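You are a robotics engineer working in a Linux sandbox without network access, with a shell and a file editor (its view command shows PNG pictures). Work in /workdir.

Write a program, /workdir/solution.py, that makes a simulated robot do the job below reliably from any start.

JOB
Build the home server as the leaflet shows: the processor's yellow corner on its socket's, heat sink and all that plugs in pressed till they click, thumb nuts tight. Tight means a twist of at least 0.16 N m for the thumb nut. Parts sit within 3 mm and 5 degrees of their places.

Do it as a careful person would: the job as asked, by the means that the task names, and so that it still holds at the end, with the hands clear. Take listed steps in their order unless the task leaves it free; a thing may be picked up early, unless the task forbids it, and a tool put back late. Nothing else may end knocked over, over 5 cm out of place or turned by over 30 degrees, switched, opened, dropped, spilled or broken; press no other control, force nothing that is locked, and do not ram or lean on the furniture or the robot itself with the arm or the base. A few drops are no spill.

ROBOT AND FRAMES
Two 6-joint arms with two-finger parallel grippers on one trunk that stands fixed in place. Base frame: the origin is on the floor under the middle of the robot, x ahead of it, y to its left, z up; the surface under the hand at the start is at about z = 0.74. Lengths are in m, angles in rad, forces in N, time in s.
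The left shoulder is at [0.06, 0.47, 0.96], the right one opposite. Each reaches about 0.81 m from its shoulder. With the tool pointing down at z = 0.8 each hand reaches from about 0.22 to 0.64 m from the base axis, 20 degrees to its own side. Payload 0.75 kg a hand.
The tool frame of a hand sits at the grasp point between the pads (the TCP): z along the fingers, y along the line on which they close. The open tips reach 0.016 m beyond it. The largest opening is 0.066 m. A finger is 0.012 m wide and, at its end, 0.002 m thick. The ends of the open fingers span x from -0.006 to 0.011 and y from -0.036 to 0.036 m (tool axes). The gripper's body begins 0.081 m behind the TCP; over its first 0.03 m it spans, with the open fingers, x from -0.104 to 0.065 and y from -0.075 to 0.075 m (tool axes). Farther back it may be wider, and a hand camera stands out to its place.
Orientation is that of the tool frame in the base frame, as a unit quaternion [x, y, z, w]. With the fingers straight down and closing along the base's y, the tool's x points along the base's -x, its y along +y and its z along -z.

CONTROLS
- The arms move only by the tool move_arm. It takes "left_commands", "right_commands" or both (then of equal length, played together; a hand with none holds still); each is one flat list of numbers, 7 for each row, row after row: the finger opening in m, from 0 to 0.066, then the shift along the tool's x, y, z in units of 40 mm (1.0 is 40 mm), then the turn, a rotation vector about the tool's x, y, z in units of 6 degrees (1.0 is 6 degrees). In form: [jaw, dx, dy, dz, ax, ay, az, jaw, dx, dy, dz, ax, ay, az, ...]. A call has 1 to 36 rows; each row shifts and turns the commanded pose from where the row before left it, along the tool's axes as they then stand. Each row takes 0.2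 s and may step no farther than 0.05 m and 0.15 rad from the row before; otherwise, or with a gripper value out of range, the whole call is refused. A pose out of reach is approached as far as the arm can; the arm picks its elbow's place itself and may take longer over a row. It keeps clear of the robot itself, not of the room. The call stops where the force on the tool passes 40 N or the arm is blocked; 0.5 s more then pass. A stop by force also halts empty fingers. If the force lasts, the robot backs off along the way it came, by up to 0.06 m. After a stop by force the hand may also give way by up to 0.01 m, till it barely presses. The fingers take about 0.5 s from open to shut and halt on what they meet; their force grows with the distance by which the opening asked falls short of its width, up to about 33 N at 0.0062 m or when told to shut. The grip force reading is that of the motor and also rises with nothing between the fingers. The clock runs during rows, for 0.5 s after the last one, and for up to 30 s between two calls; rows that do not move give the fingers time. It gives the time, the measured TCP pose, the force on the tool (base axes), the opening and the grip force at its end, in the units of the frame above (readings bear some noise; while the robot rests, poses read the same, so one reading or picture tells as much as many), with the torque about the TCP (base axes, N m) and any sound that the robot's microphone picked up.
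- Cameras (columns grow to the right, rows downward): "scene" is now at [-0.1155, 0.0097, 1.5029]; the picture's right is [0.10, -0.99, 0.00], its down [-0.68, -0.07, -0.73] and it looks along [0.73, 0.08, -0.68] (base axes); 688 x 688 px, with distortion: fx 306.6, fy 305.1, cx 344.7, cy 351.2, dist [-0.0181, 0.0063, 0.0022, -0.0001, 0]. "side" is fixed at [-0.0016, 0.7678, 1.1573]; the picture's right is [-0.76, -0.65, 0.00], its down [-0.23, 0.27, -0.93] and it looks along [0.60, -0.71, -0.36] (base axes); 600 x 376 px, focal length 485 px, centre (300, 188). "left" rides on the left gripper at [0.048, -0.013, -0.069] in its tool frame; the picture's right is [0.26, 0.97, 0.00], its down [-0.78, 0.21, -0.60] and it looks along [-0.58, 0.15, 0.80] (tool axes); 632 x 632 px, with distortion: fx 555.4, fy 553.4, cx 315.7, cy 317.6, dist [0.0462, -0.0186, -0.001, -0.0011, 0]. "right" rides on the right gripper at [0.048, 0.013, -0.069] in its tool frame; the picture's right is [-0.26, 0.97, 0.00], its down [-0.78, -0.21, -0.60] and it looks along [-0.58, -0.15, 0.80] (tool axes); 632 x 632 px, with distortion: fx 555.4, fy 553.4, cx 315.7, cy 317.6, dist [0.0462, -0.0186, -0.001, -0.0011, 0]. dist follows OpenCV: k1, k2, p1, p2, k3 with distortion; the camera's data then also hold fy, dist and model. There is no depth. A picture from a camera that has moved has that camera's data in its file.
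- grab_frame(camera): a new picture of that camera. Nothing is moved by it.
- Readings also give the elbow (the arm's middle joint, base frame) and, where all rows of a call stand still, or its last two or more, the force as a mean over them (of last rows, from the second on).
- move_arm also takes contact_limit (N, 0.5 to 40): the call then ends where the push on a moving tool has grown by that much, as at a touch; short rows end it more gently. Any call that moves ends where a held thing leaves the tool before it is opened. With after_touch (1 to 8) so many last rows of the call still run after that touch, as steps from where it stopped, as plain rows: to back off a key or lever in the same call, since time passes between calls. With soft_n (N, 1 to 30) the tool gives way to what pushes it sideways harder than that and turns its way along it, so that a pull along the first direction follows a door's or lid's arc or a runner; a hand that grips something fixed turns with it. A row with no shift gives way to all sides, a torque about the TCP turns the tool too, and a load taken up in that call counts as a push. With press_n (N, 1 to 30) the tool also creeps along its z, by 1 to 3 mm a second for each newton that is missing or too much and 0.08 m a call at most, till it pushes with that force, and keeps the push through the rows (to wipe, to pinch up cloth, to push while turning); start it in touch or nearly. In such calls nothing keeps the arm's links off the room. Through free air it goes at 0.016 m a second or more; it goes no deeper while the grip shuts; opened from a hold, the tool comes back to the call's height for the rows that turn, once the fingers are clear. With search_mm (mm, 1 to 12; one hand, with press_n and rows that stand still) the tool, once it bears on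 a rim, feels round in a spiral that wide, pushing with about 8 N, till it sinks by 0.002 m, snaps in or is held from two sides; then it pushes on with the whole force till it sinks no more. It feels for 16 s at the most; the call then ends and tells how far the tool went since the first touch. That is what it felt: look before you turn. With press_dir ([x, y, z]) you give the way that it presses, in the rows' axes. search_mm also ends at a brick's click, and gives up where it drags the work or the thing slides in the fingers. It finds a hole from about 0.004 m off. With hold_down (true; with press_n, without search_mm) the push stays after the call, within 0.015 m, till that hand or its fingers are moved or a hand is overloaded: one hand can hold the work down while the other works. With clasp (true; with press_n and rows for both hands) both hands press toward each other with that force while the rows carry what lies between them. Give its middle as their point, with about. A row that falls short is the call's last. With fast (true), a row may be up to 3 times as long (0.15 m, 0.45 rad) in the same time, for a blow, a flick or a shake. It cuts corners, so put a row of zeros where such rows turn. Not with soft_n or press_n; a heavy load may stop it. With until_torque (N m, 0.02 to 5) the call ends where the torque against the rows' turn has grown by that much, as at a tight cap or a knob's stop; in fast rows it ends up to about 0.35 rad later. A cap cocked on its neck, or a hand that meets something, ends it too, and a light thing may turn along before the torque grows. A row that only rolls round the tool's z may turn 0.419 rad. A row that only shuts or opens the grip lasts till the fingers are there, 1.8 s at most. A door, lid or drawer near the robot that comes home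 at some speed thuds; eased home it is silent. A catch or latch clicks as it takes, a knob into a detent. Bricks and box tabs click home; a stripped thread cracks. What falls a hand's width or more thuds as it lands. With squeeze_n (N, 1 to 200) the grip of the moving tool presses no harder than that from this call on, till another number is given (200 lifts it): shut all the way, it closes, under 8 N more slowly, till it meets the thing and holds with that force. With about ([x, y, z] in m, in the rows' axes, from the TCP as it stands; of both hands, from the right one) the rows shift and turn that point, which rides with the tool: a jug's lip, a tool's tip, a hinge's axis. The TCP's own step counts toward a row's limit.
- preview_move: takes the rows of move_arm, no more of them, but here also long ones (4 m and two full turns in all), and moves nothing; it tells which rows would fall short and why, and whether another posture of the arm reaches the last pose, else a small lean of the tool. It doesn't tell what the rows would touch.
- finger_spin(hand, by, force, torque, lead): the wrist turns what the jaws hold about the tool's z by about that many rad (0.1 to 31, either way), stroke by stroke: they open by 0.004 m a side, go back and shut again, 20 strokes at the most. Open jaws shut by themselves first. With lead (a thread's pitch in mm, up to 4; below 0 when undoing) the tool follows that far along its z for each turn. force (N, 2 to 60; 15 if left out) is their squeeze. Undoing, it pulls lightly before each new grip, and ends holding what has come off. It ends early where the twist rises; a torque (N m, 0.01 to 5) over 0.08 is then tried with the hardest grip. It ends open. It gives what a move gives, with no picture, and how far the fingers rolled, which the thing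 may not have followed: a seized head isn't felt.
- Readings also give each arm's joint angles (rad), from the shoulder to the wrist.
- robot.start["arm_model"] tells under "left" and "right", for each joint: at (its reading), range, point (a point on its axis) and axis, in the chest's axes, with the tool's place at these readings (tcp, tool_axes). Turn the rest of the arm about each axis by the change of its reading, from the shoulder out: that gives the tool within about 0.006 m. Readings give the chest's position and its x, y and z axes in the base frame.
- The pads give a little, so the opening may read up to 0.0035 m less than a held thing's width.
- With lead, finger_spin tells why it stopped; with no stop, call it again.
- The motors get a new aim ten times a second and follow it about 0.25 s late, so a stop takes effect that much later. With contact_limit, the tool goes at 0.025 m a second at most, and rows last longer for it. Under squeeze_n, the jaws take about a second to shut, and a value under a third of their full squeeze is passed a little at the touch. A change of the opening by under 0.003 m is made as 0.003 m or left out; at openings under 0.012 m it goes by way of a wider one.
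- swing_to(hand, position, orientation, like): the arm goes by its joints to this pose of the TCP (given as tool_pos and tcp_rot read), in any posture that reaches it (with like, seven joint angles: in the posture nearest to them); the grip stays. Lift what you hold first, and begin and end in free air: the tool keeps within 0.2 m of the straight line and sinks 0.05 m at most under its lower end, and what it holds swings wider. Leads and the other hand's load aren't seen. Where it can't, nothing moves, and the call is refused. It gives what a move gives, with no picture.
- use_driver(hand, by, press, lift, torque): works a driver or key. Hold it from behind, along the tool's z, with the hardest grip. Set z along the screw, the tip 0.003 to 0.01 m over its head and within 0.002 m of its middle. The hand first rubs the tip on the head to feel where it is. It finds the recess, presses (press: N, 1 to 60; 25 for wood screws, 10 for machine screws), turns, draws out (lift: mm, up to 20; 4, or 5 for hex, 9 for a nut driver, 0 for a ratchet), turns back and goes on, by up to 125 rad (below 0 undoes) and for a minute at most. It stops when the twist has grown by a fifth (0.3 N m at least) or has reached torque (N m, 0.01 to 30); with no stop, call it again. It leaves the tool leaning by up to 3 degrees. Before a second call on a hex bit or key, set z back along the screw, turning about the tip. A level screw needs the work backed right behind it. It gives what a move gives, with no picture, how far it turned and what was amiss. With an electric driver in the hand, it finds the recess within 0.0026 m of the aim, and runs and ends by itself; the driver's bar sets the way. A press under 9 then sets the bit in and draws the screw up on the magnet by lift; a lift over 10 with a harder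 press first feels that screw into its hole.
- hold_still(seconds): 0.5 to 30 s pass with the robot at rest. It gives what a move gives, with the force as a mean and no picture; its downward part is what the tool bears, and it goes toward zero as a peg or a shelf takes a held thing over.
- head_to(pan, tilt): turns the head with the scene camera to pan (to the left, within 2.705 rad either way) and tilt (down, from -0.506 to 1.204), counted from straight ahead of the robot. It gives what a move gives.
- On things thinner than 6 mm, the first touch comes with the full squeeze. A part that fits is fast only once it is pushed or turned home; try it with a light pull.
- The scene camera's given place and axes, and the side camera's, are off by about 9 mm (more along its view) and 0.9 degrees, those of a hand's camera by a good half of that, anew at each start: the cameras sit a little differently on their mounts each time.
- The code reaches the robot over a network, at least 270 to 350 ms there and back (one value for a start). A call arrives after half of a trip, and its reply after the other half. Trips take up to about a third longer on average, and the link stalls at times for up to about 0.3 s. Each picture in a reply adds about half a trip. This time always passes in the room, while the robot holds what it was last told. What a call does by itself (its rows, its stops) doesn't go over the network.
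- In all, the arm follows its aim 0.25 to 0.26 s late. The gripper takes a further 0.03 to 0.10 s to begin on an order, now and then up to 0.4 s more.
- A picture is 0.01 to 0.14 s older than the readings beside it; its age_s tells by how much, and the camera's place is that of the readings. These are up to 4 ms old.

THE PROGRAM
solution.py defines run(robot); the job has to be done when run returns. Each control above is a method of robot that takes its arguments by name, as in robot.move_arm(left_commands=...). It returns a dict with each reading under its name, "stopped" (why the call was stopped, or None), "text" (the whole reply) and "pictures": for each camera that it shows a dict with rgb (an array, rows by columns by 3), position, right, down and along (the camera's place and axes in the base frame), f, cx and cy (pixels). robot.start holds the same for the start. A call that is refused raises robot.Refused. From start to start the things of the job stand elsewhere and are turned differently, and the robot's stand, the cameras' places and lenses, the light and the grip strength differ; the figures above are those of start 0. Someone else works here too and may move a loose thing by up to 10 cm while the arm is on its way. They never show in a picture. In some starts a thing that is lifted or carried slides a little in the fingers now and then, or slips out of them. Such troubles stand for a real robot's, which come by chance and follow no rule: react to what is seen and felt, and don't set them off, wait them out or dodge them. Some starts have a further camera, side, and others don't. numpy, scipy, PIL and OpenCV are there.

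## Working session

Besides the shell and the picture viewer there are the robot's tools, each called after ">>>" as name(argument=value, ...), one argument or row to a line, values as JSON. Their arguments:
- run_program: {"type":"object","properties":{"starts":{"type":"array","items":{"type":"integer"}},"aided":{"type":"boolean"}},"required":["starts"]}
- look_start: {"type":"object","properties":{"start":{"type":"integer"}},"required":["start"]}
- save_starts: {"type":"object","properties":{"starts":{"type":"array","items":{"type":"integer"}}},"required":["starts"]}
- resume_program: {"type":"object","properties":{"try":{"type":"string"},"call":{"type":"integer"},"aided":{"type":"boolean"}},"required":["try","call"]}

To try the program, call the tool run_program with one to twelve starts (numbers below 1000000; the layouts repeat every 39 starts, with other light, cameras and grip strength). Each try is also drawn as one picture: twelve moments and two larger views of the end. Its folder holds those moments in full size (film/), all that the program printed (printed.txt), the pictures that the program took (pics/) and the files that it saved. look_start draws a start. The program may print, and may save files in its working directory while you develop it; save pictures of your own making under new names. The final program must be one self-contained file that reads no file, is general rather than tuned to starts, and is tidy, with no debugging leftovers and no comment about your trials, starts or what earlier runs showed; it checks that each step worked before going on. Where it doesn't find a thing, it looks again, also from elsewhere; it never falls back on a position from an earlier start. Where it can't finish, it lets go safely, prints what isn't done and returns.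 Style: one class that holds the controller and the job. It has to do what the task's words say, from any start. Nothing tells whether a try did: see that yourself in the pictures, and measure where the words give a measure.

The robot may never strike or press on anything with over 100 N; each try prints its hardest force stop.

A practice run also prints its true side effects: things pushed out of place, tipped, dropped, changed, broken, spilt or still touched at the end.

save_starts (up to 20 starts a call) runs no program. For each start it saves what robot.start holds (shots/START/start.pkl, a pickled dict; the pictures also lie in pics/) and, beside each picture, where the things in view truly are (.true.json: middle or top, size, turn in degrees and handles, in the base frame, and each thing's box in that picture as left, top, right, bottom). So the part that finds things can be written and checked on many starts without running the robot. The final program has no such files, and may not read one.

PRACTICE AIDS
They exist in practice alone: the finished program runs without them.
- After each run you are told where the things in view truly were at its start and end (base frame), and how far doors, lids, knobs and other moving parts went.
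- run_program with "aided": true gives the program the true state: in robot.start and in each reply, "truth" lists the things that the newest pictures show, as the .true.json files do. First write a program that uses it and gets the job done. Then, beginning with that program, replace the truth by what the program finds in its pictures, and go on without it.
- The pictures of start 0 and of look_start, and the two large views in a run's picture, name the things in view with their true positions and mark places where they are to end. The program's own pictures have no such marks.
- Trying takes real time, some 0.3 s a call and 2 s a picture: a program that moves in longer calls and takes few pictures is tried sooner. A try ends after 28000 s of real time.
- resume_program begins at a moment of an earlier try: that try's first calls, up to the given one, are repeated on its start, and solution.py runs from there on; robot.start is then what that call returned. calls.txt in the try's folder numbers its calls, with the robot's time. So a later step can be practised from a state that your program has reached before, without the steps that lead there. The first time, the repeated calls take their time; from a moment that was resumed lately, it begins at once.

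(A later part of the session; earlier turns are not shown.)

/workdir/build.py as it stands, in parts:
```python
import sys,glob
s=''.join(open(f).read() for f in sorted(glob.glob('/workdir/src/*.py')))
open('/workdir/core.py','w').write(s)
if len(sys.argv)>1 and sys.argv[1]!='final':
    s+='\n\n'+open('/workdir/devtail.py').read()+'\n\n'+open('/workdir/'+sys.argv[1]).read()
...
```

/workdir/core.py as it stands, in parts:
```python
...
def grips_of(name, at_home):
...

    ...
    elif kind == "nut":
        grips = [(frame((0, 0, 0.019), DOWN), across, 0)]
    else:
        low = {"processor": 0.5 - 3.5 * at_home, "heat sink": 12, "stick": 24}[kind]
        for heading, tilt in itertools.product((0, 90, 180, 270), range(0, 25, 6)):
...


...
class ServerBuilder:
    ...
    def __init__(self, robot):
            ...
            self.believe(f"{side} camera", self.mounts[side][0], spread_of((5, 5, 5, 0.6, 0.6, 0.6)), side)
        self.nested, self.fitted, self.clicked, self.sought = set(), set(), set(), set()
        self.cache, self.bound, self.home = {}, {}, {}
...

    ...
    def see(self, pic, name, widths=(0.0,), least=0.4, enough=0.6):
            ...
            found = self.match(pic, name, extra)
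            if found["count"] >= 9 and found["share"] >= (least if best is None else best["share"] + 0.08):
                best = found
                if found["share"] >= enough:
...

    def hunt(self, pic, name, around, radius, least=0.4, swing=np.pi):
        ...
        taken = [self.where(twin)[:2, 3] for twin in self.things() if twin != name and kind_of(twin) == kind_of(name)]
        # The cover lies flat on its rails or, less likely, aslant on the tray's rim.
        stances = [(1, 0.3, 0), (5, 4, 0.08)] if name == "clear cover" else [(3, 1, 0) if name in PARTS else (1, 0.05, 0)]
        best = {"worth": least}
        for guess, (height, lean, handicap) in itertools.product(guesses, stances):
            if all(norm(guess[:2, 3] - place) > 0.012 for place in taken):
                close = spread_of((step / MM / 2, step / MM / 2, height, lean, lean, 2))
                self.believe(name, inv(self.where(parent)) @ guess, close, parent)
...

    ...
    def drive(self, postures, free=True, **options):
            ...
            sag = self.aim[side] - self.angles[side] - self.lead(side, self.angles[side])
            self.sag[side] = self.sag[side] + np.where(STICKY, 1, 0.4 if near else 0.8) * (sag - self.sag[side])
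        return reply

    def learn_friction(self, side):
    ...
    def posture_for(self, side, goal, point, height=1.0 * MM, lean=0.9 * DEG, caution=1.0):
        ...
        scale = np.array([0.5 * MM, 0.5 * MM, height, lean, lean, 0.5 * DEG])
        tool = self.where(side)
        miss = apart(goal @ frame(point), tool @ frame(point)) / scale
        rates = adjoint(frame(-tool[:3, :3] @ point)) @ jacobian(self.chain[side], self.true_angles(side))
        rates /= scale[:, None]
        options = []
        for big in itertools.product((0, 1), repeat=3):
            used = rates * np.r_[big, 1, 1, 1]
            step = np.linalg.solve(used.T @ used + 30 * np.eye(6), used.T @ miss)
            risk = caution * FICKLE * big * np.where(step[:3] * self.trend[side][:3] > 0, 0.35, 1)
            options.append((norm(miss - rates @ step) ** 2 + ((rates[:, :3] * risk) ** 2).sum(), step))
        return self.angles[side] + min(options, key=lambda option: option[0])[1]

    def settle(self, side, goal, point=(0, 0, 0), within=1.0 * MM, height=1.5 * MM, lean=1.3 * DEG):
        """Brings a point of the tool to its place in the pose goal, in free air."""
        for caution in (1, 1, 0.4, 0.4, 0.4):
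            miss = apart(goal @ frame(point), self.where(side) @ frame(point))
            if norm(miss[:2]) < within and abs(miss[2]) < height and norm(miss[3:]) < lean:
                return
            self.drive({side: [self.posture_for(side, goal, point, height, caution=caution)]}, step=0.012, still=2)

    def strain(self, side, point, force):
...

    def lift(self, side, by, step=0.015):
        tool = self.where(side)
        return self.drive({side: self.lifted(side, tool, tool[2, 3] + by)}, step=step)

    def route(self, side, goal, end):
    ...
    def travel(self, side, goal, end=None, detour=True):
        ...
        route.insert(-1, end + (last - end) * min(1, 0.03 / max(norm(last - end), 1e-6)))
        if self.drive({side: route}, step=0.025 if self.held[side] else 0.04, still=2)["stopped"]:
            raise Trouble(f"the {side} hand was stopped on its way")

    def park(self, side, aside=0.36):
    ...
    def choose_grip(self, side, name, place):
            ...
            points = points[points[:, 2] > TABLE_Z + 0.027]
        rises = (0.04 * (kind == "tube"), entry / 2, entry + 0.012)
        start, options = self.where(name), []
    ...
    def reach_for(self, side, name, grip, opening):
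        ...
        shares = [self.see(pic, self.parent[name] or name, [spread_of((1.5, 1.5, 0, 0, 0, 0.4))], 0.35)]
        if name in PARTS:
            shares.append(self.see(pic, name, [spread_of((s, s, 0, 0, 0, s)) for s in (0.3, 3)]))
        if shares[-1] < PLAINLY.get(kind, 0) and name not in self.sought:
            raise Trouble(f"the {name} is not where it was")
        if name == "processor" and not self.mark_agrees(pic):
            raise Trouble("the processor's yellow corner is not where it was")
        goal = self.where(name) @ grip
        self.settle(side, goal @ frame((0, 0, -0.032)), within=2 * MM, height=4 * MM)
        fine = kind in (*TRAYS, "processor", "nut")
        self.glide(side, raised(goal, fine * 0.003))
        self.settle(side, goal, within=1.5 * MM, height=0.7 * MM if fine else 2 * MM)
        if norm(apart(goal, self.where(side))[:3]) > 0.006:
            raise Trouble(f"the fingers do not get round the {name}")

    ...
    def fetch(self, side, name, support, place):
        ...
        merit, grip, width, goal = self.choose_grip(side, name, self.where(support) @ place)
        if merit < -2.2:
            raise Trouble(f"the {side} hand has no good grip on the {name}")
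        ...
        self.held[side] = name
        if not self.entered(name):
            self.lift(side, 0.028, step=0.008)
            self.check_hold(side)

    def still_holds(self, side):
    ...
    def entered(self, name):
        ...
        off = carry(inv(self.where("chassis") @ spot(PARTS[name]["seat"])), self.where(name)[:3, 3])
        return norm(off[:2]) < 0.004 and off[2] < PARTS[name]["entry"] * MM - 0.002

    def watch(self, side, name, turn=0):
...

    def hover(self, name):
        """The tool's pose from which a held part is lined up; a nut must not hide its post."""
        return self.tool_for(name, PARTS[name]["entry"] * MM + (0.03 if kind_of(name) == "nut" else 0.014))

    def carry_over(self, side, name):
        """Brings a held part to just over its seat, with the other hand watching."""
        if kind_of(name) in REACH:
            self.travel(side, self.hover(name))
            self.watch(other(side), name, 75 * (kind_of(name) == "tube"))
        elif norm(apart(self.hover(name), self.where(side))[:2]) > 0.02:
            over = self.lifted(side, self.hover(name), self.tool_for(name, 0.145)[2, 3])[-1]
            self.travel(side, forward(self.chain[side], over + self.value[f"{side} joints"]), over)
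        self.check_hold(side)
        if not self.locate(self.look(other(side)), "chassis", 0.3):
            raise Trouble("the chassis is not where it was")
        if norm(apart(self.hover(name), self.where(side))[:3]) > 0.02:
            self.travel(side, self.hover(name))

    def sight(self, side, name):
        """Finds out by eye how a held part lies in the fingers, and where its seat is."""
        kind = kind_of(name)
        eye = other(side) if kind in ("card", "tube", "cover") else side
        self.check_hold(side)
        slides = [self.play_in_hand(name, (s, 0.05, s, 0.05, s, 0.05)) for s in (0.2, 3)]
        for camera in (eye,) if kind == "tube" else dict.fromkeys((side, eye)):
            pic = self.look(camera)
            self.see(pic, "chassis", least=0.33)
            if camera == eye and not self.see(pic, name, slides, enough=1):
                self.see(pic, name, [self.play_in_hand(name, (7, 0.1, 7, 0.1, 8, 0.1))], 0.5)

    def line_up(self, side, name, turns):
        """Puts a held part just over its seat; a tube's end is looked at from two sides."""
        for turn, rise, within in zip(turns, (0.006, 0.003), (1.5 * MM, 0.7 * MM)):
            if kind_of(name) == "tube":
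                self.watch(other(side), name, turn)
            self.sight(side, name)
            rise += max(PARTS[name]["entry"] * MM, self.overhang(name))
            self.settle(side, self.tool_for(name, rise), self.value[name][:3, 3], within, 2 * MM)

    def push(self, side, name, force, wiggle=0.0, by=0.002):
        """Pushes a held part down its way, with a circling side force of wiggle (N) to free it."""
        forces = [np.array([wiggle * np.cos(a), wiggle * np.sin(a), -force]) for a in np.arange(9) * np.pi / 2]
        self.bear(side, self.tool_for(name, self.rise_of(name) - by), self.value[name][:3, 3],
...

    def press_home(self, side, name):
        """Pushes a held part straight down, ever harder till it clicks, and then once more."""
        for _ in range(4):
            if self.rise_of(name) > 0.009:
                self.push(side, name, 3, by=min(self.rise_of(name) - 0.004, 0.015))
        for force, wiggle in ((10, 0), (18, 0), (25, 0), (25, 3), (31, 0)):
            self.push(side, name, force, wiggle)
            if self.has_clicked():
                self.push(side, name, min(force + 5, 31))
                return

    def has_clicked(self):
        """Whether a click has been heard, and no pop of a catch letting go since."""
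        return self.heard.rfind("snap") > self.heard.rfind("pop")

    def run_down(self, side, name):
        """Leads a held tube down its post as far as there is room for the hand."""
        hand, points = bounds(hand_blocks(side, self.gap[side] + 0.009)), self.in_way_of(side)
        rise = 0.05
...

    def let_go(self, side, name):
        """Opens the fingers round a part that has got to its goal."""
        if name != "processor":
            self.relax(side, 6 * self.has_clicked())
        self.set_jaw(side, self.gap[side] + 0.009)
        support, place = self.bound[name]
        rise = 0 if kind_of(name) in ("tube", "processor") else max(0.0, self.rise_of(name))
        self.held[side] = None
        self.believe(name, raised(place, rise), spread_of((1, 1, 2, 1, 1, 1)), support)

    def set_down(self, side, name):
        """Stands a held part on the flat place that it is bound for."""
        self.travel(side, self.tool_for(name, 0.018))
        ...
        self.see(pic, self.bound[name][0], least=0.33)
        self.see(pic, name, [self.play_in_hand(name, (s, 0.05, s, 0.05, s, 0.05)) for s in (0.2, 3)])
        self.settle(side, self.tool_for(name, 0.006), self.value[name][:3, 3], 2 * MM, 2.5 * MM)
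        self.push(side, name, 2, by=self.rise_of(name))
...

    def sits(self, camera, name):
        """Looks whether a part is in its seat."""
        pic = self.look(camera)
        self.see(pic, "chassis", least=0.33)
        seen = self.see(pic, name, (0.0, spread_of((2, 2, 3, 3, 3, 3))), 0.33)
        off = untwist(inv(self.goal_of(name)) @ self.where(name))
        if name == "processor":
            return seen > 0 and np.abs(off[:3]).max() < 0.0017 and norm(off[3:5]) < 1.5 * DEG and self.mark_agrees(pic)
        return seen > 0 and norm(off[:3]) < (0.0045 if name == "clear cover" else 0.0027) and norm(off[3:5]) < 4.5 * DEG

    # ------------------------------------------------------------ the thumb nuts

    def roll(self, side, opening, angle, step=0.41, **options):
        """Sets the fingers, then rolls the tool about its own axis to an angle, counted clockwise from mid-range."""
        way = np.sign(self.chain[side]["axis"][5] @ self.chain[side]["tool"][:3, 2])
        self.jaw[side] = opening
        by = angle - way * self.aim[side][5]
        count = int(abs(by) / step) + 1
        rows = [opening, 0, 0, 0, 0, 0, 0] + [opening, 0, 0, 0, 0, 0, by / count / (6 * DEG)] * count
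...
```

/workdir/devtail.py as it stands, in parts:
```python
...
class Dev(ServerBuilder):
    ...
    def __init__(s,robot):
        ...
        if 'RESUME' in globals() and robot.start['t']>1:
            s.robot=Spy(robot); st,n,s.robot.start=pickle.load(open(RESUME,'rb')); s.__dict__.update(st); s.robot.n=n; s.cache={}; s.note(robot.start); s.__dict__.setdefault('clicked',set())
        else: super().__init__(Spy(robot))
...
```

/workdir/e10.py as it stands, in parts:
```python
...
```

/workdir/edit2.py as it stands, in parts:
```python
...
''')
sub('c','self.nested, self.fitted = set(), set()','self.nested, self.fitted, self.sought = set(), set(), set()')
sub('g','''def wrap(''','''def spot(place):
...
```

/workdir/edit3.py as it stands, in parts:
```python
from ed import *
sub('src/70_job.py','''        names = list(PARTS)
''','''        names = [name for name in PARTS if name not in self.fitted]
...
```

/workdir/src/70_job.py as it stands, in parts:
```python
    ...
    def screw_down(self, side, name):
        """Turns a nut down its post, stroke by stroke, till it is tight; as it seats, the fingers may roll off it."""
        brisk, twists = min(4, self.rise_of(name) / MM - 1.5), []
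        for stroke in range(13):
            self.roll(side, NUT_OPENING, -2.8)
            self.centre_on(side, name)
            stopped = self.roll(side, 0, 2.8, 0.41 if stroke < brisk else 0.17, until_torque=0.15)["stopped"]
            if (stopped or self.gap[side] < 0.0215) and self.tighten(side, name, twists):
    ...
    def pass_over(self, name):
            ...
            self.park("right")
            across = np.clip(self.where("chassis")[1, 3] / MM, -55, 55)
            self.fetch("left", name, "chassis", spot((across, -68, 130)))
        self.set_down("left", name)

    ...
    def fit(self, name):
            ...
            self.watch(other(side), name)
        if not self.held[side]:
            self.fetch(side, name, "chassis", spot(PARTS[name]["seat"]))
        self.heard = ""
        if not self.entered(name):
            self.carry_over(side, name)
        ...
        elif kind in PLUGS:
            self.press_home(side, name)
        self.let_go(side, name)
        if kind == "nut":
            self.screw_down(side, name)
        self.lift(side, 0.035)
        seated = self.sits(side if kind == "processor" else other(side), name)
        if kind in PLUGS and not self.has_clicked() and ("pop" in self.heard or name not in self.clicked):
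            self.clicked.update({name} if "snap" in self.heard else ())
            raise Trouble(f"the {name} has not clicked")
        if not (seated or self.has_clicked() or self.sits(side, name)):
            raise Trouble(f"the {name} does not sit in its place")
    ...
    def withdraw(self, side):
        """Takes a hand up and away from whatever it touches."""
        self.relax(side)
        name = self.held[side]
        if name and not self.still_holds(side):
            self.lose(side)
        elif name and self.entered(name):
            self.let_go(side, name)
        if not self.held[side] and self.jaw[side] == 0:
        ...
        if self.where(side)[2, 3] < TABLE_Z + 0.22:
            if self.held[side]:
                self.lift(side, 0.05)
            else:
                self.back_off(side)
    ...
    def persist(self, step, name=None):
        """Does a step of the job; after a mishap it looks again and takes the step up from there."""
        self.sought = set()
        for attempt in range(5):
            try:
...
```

```bash
cd /workdir && python3 - <<'E'
from ed import *
J='src/70_job.py'
# --- safety clamps
sub('c','''            self.sag[side] = self.sag[side] + np.where(STICKY, 1, 0.4 if near else 0.8) * (sag - self.sag[side])
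        return reply
''','''            sag = self.sag[side] + np.where(STICKY, 1, 0.4 if near else 0.8) * (sag - self.sag[side])
            self.sag[side] = np.clip(sag, -0.1, 0.1)
        if free and reply["stopped"]:
            raise Trouble(f"the {side} hand was stopped on its way")
        return reply
''')
sub('c','''        if self.drive({side: route}, step=0.025 if self.held[side] else 0.04, still=2)["stopped"]:
            raise Trouble(f"the {side} hand was stopped on its way")
''','''        self.drive({side: route}, step=0.025 if self.held[side] else 0.04, still=2)
''')
sub('c','''        return self.angles[side] + min(options, key=lambda option: option[0])[1]
''','''        step = min(options, key=lambda option: option[0])[1]
        room = self.angles[side][2] - STRAIGHTEST_ELBOW + 0.06
        return self.angles[side] + step * min(1, 0.3 / max(norm(step), 1e-6), max(room, 0) / -min(step[2], -1e-6))
''')
sub('c','''        for caution in (1, 1, 0.4, 0.4, 0.4):
            miss = apart(goal @ frame(point), self.where(side) @ frame(point))
            if norm(miss[:2]) < within and abs(miss[2]) < height and norm(miss[3:]) < lean:
                return
            self.drive({side: [self.posture_for(side, goal, point, height, caution=caution)]}, step=0.012, still=2)
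''','''        for caution in (1, 1, 0.4, 0.4, 0.4, None):
            miss = apart(goal @ frame(point), self.where(side) @ frame(point))
            if caution is None or (norm(miss[:2]) < within and abs(miss[2]) < height and norm(miss[3:]) < lean):
                return norm(miss[:2]) < 0.004 and abs(miss[2]) < 0.006
            self.drive({side: [self.posture_for(side, goal, point, height, caution=caution)]}, step=0.012, still=2)
''')
sub('c','''        """Brings a point of the tool to its place in the pose goal, in free air."""''','''        """Brings a point of the tool to its place in the pose goal, in free air; tells whether it got near."""''')
sub('c','''    def lift(self, side, by, step=0.015):
        tool = self.where(side)
        return self.drive({side: self.lifted(side, tool, tool[2, 3] + by)}, step=step)
''','''    def lift(self, side, by, step=0.015, start=None):
        start = self.where(side) if start is None else start
        self.drive({side: self.lifted(side, start, start[2, 3] + by)}, step=step)
''')
# --- seeing
sub('c','''            if found["count"] >= 9 and found["share"] >= (least if best is None else best["share"] + 0.08):
''','''            needed = least if best is None else best["share"] + 0.06 + 4 * norm((found["move"] - best["move"])[:3])
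            if found["count"] >= 9 and found["share"] >= needed:
''')
sub('c','''        # The cover lies flat on its rails or, less likely, aslant on the tray's rim.
        stances = [(1, 0.3, 0), (5, 4, 0.08)] if name == "clear cover" else [(3, 1, 0) if name in PARTS else (1, 0.05, 0)]
        best = {"worth": least}
        for guess, (height, lean, handicap) in itertools.product(guesses, stances):
            if all(norm(guess[:2, 3] - place) > 0.012 for place in taken):
''','''        if name in PARTS:
            points, boxes = self.obstacles(ignore=(name,)), bounds(SHAPES[name])
            guesses = [guess for guess in guesses if room_around(boxes, raised(guess, 0.003), points) > -0.003]
        # The cover lies flat on its rails or, less likely, aslant on the tray's rim.
        stances = [(3, 1, 0) if name in PARTS else (1, 0.05, 0)]
        stances = [(1, 0.3, 0), (5, 4, 0.08)] if name == "clear cover" else stances
        best = {"worth": least}
        for guess, (height, lean, handicap) in itertools.product(guesses, stances):
            if all(norm(guess[:2, 3] - place) > 0.012 for place in taken):
''')
sub('c','''        self.nested, self.fitted, self.clicked, self.sought = set(), set(), set(), set()''','''        self.nested, self.fitted, self.sought = set(), set(), set()''')
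# --- grips
sub('m','''        grips = [(frame((0, 0, 0.019), DOWN), across, 0)]
''','''        grips = [(frame((0, 0, 0.019), DOWN), across, 0)]
        grips += [(grip_at((tilt / 10, 0, 3 + tilt / 14), 0, tilt), across, 0.7 + tilt / 40) for tilt in (8, 16)]
''')
sub('p','''        if merit < -2.2:''','''        if merit < -2:''')
sub('p','''        self.settle(side, goal, within=1.5 * MM, height=0.7 * MM if fine else 2 * MM)
        if norm(apart(goal, self.where(side))[:3]) > 0.006:
''','''        if not self.settle(side, goal, within=1.5 * MM, height=0.7 * MM if fine else 2 * MM):
''')
sub('p','''        return norm(off[:2]) < 0.004 and off[2] < PARTS[name]["entry"] * MM - 0.002
''','''        return norm(off[:2]) < (0.007 if kind_of(name) == "tube" else 0.004) and off[2] < (PARTS[name]["entry"] - 2) * MM
''')
redef('p','hover','''
    def hover(self, name):
        """The tool's pose from which a held part is lined up; a nut must not hide its post, and a tube may slide."""
        return self.tool_for(name, (PARTS[name]["entry"] + {"nut": 30, "tube": 26}.get(kind_of(name), 14)) * MM)

    def suit_goal(self, side, name):
        """Turns a held part's goal to suit the way it lies in the fingers; tells whether the hand gets there."""
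        support, place = self.bound[name]
        options = []
        for turn in turns_of(name):
            self.bound[name] = support, place @ turn
            poses = (self.hover(name), self.tool_for(name, 0.05 * (kind_of(name) == "tube")))
            options.append((self.merit(side, poses, lambda pose: 1), place @ turn))
        merit, place = max(options, key=lambda option: option[0])
        self.bound[name] = support, place
        return merit > 0
''')
redef('p','sight','''
    def sight(self, side, name):
        """Finds out by eye how a held part lies in the fingers, and where its seat is; gives the share of it seen."""
        kind = kind_of(name)
        eye = side if kind in ("processor", "heat sink", "nut") else other(side)
        self.check_hold(side)
        for camera in (eye,) if kind == "tube" else dict.fromkeys((side, eye)):
            pic = self.look(camera)
            self.see(pic, "chassis", least=0.33)
        return self.see_in_hand(pic, name)

    def see_in_hand(self, pic, name):
        slides = [self.play_in_hand(name, (s, 0.05, s, 0.05, t, 0.05)) for s, t in ((0.2, 0.2), (3, 3), (8, 5))]
        return self.see(pic, name, slides, enough=0.92)
''')
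redef('p','line_up','''
    def line_up(self, side, name, turns):
        """Puts a held part just over its seat; a tube's end is looked at from two sides."""
        for turn, rise, within in zip(turns, (0.006, 0.003), (1.5 * MM, 0.7 * MM)):
            if kind_of(name) == "tube":
                self.watch(other(side), name, turn)
            if self.sight(side, name) > 0.6 or turn == turns[-1]:
                rise += max(PARTS[name]["entry"] * MM, self.overhang(name))
                near = self.settle(side, self.tool_for(name, rise), self.value[name][:3, 3], within, 2 * MM)
        if not near:
            raise Trouble(f"the {name} cannot be lined up")
''')
redef('p','press_home','''
    def press_home(self, side, name):
        """Pushes a held part straight down, ever harder till it clicks, and then once more."""
        for _ in range(4):
            if self.rise_of(name) > 0.009:
                self.push(side, name, 3, by=min(self.rise_of(name) - 0.004, 0.015))
        for force, wiggle in ((10, 0), (18, 0), (25, 0), (25, 3), (31, 0), (31, 0)):
            self.push(side, name, force, wiggle)
            if wiggle and "snap" in self.heard:
                # A part that was jogged out of its catch may have dropped back in unheard.
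                self.heard += "snap"
            if self.has_clicked():
                self.push(side, name, min(force + 5, 28))
                return
        if name == "boot stick":
            self.draw_out(side, name)
            raise Trouble(f"the {name} has missed its port")
''')
sub('p','''            self.relax(side)
            self.lift(side, apart(self.hover(name), self.where(side))[2], step=0.008)
            self.loosen(name, self.play_in_hand(name, (1, 0.3, 1, 0.5, 1.5, 0.5)))
        raise Trouble(f"the {name} does not go in")
''','''            self.draw_out(side, name)
        raise Trouble(f"the {name} does not go in")

    def draw_out(self, side, name):
        """Lifts a held part that has missed its seat, and may have shifted in the fingers, clear of it."""
        self.relax(side)
        self.lift(side, apart(self.hover(name), self.where(side))[2], step=0.008)
        self.loosen(name, self.play_in_hand(name, (1, 0.3, 1, 0.5, 1.5, 0.5)))
''')
redef('p','let_go','''
    def let_go(self, side, name):
        """Opens the fingers round a part that has got to its goal."""
        support, place = self.bound[name]
        kind = kind_of(name)
        rise = 0 if kind in ("tube", "processor") else max(0.0, self.rise_of(name))
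        if kind != "processor":
            self.relax(side, 4 * self.has_clicked())
        self.set_jaw(side, self.gap[side] + {"card": 11, "tube": 11 if support == "chassis" else 24}.get(kind, 9) * MM)
        self.held[side] = None
        self.believe(name, raised(place, rise), spread_of((1, 1, 2, 1, 1, 1)), support)
''')
sub('p','''        self.see(pic, name, [self.play_in_hand(name, (s, 0.05, s, 0.05, s, 0.05)) for s in (0.2, 3)])
        self.settle''','''        if kind_of(name) != "tube":
            self.see_in_hand(pic, name)
        self.settle''')
redef('p','sits','''
    def sits(self, camera, name):
        """Looks whether a part is in its seat; a tube that is on its post drops all the way."""
        pic = self.look(camera)
        self.see(pic, "chassis", least=0.33)
        seen = self.see(pic, name, (0.0, spread_of((2, 2, 3, 3, 3, 3))), 0.33)
        off = untwist(inv(self.goal_of(name)) @ self.where(name)) / UNITS
        if name == "processor":
            return seen > 0 and np.abs(off[:3]).max() < 1.7 and norm(off[3:5]) < 1.5 and self.mark_agrees(pic)
        within, height = {"cover": (4.5, 4.5), "tube": (3, 7)}.get(kind_of(name), (2.7, 2.7))
        return seen > 0 and norm(off[:2]) < within and abs(off[2]) < height and norm(off[3:5]) < 4.5

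    def put_back(self, side, name):
        """Stands a held part on its tray again."""
        self.bound[name] = PARTS[name]["on"], spot(PARTS[name]["home"])
        self.suit_goal(side, name)
        self.set_down(side, name)
''')
# --- job
sub(J,'''        if not self.held[side]:
            self.fetch(side, name, "chassis", spot(PARTS[name]["seat"]))
        self.heard = ""
''','''        if self.held[side] and not self.entered(name) and not self.suit_goal(side, name) and kind == "tube":
            self.put_back(side, name)
        if not self.held[side]:
            self.fetch(side, name, "chassis", spot(PARTS[name]["seat"]))
''')
sub(J,'''        self.let_go(side, name)
        if kind == "nut":
            self.screw_down(side, name)
        self.lift(side, 0.035)
        seated = self.sits(side if kind == "processor" else other(side), name)
        if kind in PLUGS and not self.has_clicked() and ("pop" in self.heard or name not in self.clicked):
            self.clicked.update({name} if "snap" in self.heard else ())
            raise Trouble(f"the {name} has not clicked")
''','''        tool = self.where(side)
        self.let_go(side, name)
        if kind == "nut":
            self.screw_down(side, name)
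        self.lift(side, 0.042, start=None if kind == "nut" else tool)
        seated = self.sits(side if kind == "processor" else other(side), name)
        if kind in PLUGS and not self.has_clicked():
            raise Trouble(f"the {name} has not clicked")
''')
sub(J,'''        brisk, twists = min(4, self.rise_of(name) / MM - 1.5), []
''','''        brisk, twists = min(4, self.rise_of(name) / MM - 1.5), []
        if self.where(side)[2, 2] > -np.cos(5 * DEG):
            self.set_jaw(side, NUT_OPENING)
            self.centre_on(side, name)
''')
sub(J,'''            across = np.clip(self.where("chassis")[1, 3] / MM, -55, 55)
            self.fetch("left", name, "chassis", spot((across, -68, 130)))
''','''            across = np.clip(self.where("chassis")[1, 3] / MM, -60, 60)
            self.fetch("left", name, "chassis", spot((across, -70, 130)))
''')
sub(J,'''        self.sought = set()
        for attempt in range(5):''','''        self.sought, self.heard = set(), ""
        for attempt in range(7):''')
sub(J,'''                name = self.held[side]
                if name:
                    self.bound[name] = PARTS[name]["on"], spot(PARTS[name]["home"])
                    self.set_down(side, name)
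''','''                if self.held[side]:
                    self.put_back(side, self.held[side])
''')
E
grep -n "self.drive(\|self.glide(\|self.lift(" src/*.py | cut -c1-150; sed -i "s/ s.__dict__.setdefault('clicked',set())//; s/s.note(robot.start);$/s.note(robot.start)/" devtail.py; python3 build.py e10.py; awk 'length>120{print FILENAME": "FNR}' src/*.py
```

```text
src/50_class.py:345:            self.drive({side: [posture - way * 0.012 * STICKY]}, still=2)
src/50_class.py:358:        return self.drive({side: path}, step=step, **options)
src/50_class.py:383:            self.drive({side: [self.posture_for(side, goal, point, height, caution=caution)]}, step=0.012, still=2)
src/50_class.py:436:        self.drive({side: self.lifted(side, start, start[2, 3] + by)}, step=step)
src/50_class.py:474:        self.drive({side: route}, step=0.025 if self.held[side] else 0.04, still=2)
src/60_parts.py:50:        self.glide(side, raised(goal, fine * 0.003))
src/60_parts.py:58:        self.drive({side: path}, step=0.015)
src/60_parts.py:82:            self.lift(side, 0.028, step=0.008)
src/60_parts.py:203:                self.glide(side, self.tool_for(name, entry - 0.015), step=0.008, free=False)
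src/60_parts.py:214:        self.lift(side, apart(self.hover(name), self.where(side))[2], step=0.008)
src/60_parts.py:245:        self.glide(side, self.tool_for(name, rise), step=0.01, free=False)
src/60_parts.py:270:        self.lift(side, 0.035)
src/70_job.py:109:        self.lift(side, 0.042, start=None if kind == "nut" else tool)
src/70_job.py:146:                self.lift(side, 0.05)
src/60_parts.py: 113
```

```bash
cd /workdir && python3 - <<'E'
from ed import *
J='src/70_job.py'
redef('c','drive','''
    def drive(self, side, path, free=True, **options):
        """Moves an arm through a list of readings; a move that is to be free of any touch teaches sag and friction."""
        before, trend = self.angles[side], self.trend[side]
        stopped = self.play({side: self.aims_for(side, path)}, **options)["stopped"]
        if free and stopped:
            raise Trouble(f"the {side} hand was stopped on its way")
        if free:
            near = norm(self.asked[side] - before) < 0.15
            beyond = (self.angles[side] - self.asked[side]) * self.trend[side]
            turned = near & STICKY & (trend * self.trend[side] < 0)
            self.slack[side] = np.clip(self.slack[side] - 0.6 * turned * beyond, 0, 2.2 * SLACK)
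            sag = self.aim[side] - self.angles[side] - self.lead(side, self.angles[side])
            sag = self.sag[side] + np.where(STICKY, 1, 0.4 if near else 0.8) * (sag - self.sag[side])
            self.sag[side] = np.clip(sag, -0.1, 0.1)
''')
import re
for f in ('src/50_class.py','src/60_parts.py'):
    s=open(f).read()
    s=re.sub(r'self\.drive\(\{side: (.*?)\}, ',r'self.drive(side, \1, ',s).replace('return self.drive(','self.drive(')
    open(f,'w').write(s)
sub('p','''        return norm(off[:2]) < (0.007 if kind_of(name) == "tube" else 0.004) and off[2] < (PARTS[name]["entry"] - 2) * MM
''','''        return norm(off[:2]) < (7 if kind_of(name) == "tube" else 4) * MM and off[2] < (PARTS[name]["entry"] - 2) * MM
''')
redef('p','suit_goal','''
    def suit_goal(self, side, name):
        """Turns a held part's goal to suit the way it lies in the fingers; tells whether the hand gets there."""
        support, place = self.bound[name]
        options = []
        for turn in turns_of(name):
            self.bound[name] = support, place @ turn
            poses = [between(self.tool_for(name, 0), self.hover(name), share) for share in
                     ((0.3, 1) if support == "chassis" else (0, 0.3))]
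            options.append((self.merit(side, poses, lambda pose: 1), place @ turn))
        merit, place = max(options, key=lambda option: option[0])
        self.bound[name] = support, place
        return merit > 0
''')
sub(J,'''        if not self.entered(name):
            self.carry_over(side, name)
''','''        if not self.entered(name):
            self.heard = ""
            self.carry_over(side, name)
''')
sub(J,'''self.sought, self.heard = set(), ""''','''self.sought = set()''')
sub('p','''        rises = (0.04 * (kind == "tube"), entry / 2, entry + 0.012)''','''        rises = (0.04, entry / 2, entry + 0.024) if kind == "tube" else (0, entry / 2, entry + 0.012)''')
E
grep -n "self.drive(" src/*.py | cut -c1-150; python3 build.py e10.py; awk 'length>120{print FILENAME": "FNR}' src/*.py; python3 - <<'E'
from tools import *
import core
from core import *
np.set_printoptions(suppress=True,precision=1,linewidth=200)
def ck(run,c):
    st=pickle.load(open(rd(run)+'/c%03d.pkl'%c,'rb'))[0]; d=ServerBuilder.__new__(ServerBuilder); d.__dict__.update(st); d.cache={}; return d
for run,c in (((39,132),762),((39,135),847)):
    d=ck(run,c); name='far right thumb nut'
    across=np.clip(d.where('chassis')[1,3]/MM,-60,60); pl=d.where('chassis')@spot((across,-70,130))
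    m,g,w,goal=d.choose_grip('left',name,pl); print(m,g[:3,3]/MM,np.arccos(-g[2,2])/DEG,pl[:3,3]/MM)
    d.nested.discard(name); d.believe(name,spot((across,-70,130)),0,'chassis')
    m,g,w,goal=d.choose_grip('right',name,d.where('chassis')@spot(PARTS[name]['seat'])); print('  right',m,np.arccos(-g[2,2])/DEG)
# tube reach at the planning limit
for run,c in (((39,132),544),((39,135),653)):
  import glob
  c=min(int(f[-7:-4]) for f in glob.glob(rd(run)+'/c[0-9][0-9][0-9].pkl') if int(f[-7:-4])>=c)
  d=ck(run,c)
  for name in PARTS:
    if 'tube' in name:
        m,g,w,goal=d.choose_grip('right',name,d.where('chassis')@spot(PARTS[name]['seat'])); print(name,'%.2f tilt %.0f spare %.0f'%(m,np.arccos(-g[2,2])/DEG,d.spare_reach(name,d.where('chassis'))/MM))
E
```

```text
src/50_class.py:344:            self.drive(side, [posture - way * 0.012 * STICKY], still=2)
src/50_class.py:357:        self.drive(side, path, step=step, **options)
src/50_class.py:382:            self.drive(side, [self.posture_for(side, goal, point, height, caution=caution)], step=0.012, still=2)
src/50_class.py:435:        self.drive(side, self.lifted(side, start, start[2, 3] + by), step=step)
src/50_class.py:473:        self.drive(side, route, step=0.025 if self.held[side] else 0.04, still=2)
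src/60_parts.py:58:        self.drive(side, path, step=0.015)
0.8838927528222589 [-0.1  0.  20.3] 15.999999999999993 [378.  -37.2 870.2]
  right 0.9450385322977521 0.0
0.2909086987975002 [ 0.  0. 19.] 0.0 [386.5  -8.5 870.9]
  right 0.6322517164778286 0.0
far left spacer tube 1.32 tilt 42 spare 73
near left spacer tube 1.40 tilt 12 spare 176
far right spacer tube 1.46 tilt 12 spare 198
near right spacer tube 1.46 tilt 6 spare 332
far left spacer tube 1.17 tilt 48 spare 45
near left spacer tube 1.46 tilt 24 spare 147
far right spacer tube 1.45 tilt 18 spare 175
near right spacer tube 1.47 tilt 0 spare 305
```

```bash
cd /workdir && ls && wc -l src/*.py solution.py && tail -30 solution.py && ls runs | tail -12
```

```text
Ts4.pkl
__pycache__
a1.txt
a10.py
a11.py
a12.py
a2.txt
a7.pkl
a7.py
a8.pkl
a8.py
a9.py
build.py
cal35.pkl
ch.pkl
core.py
dev.py
devtail.py
e1.py
e10.py
e11.py
e12.py
e2.py
e3.py
e4.py
e5.py
e6.py
e7.py
e8.py
e9.py
ed.py
edit1.py
edit2.py
edit3.py
g1.py
g2.py
g3.py
h1.py
k1.py
k2.py
k3.py
lg.py
m1.py
m2.py
m3.py
m4.py
m5.py
old
pics
pl.py
pr.sh
q1.py
q10.py
q2.py
q3.py
q4.py
q5.py
q6.py
q7.py
q8.py
q9.py
runs
shots
solution.py
src
start0
t1.py
t2.py
t3.py
t4.py
t40.py
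t41.py
t5.py
t6.py
t7.py
t8.py
tools.py
tr.pkl
v
   108 src/10_geom.py
    73 src/20_arm.py
   250 src/30_models.py
   305 src/40_vision.py
   499 src/50_class.py
   244 src/55_stage.py
   288 src/60_parts.py
   211 src/70_job.py
  2090 solution.py
  4068 total
    def survey(s):
        if not s.home: super().survey()
        s.say('edge %.3f'%s.table_edge); s.pos('chassis','parts tray','cover tray','clear cover'); s.calib()
    def sits(s,camera,name):
        r=super().sits(camera,name); s.say('SITS',name,r,s.rel(name)); return r
    def screw_down(s,side,name): s.mark('screw '+name); super().screw_down(side,name)
    def roll(s,side,opening,angle,*a,**k):
        r=super().roll(side,opening,angle,*a,**k)
        s.say(' roll jaw %.0f to %.2f q6 %.3f Mz %.2f gap %.1f'%(opening*1e3,angle,s.angles[side][5],r[side+'_moment'][2],s.gap[side]*1e3),'stop' if r['stopped'] else ''); return r
    def twist_of(s,side,name,a):
        r=super().twist_of(side,name,a); s.say('TWIST %.2f'%r,name); return r
    def pos(s,*names):
        for n in names: T=s.where(n); s.say('POS',n,mm(T[:3,3]),'yaw %.1f tilt %.1f'%(yaw_of(T)/DEG,np.arccos(min(T[2,2],1))/DEG))
    def calib(s):
        for side in SIDES:
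            sd=np.sqrt(np.diag(s.cov)); s.say(side,'joints',s.value[side+' joints']/DEG,'sd',np.round(sd[s.index[side+' joints']]/DEG,2).tolist(),'eye',mm(s.value[side+' camera'][:3,3]))
    def rel(s,name): return mm(untwist(inv(s.goal_of(name))@s.where(name)))
    def tr(s,name):
        T=s.robot.truth or []; ch=[t for t in T if t['name']=='server chassis']
        for t in T:
            if t['name'] in name and ch: s.say('   truth',t['name'],t['yaw'],t['tilt'],'in chassis',mm(carry(inv(lying(*ch[0]['centre'][:2],ch[0]['yaw']*DEG)),t['centre'])))
    def end(s): pickle.dump(s.robot.log,open('log.pkl','wb')); s.say('end',{k:int(v) for k,v in s.robot.spent.items()},'cpu %.0f'%time.process_time(),loud=True)
def run(robot):
    print(time.ctime(),loud=False); d=Dev(robot)
    try: experiment(d)
    except Exception: print(traceback.format_exc())
    d.end()


def experiment(d): d.build()
037_start106
038_start127
038_start129
038_start145
039_start123
039_start130
039_start132
039_start135
039_start142
039_start144
039_start150
039_start153
```

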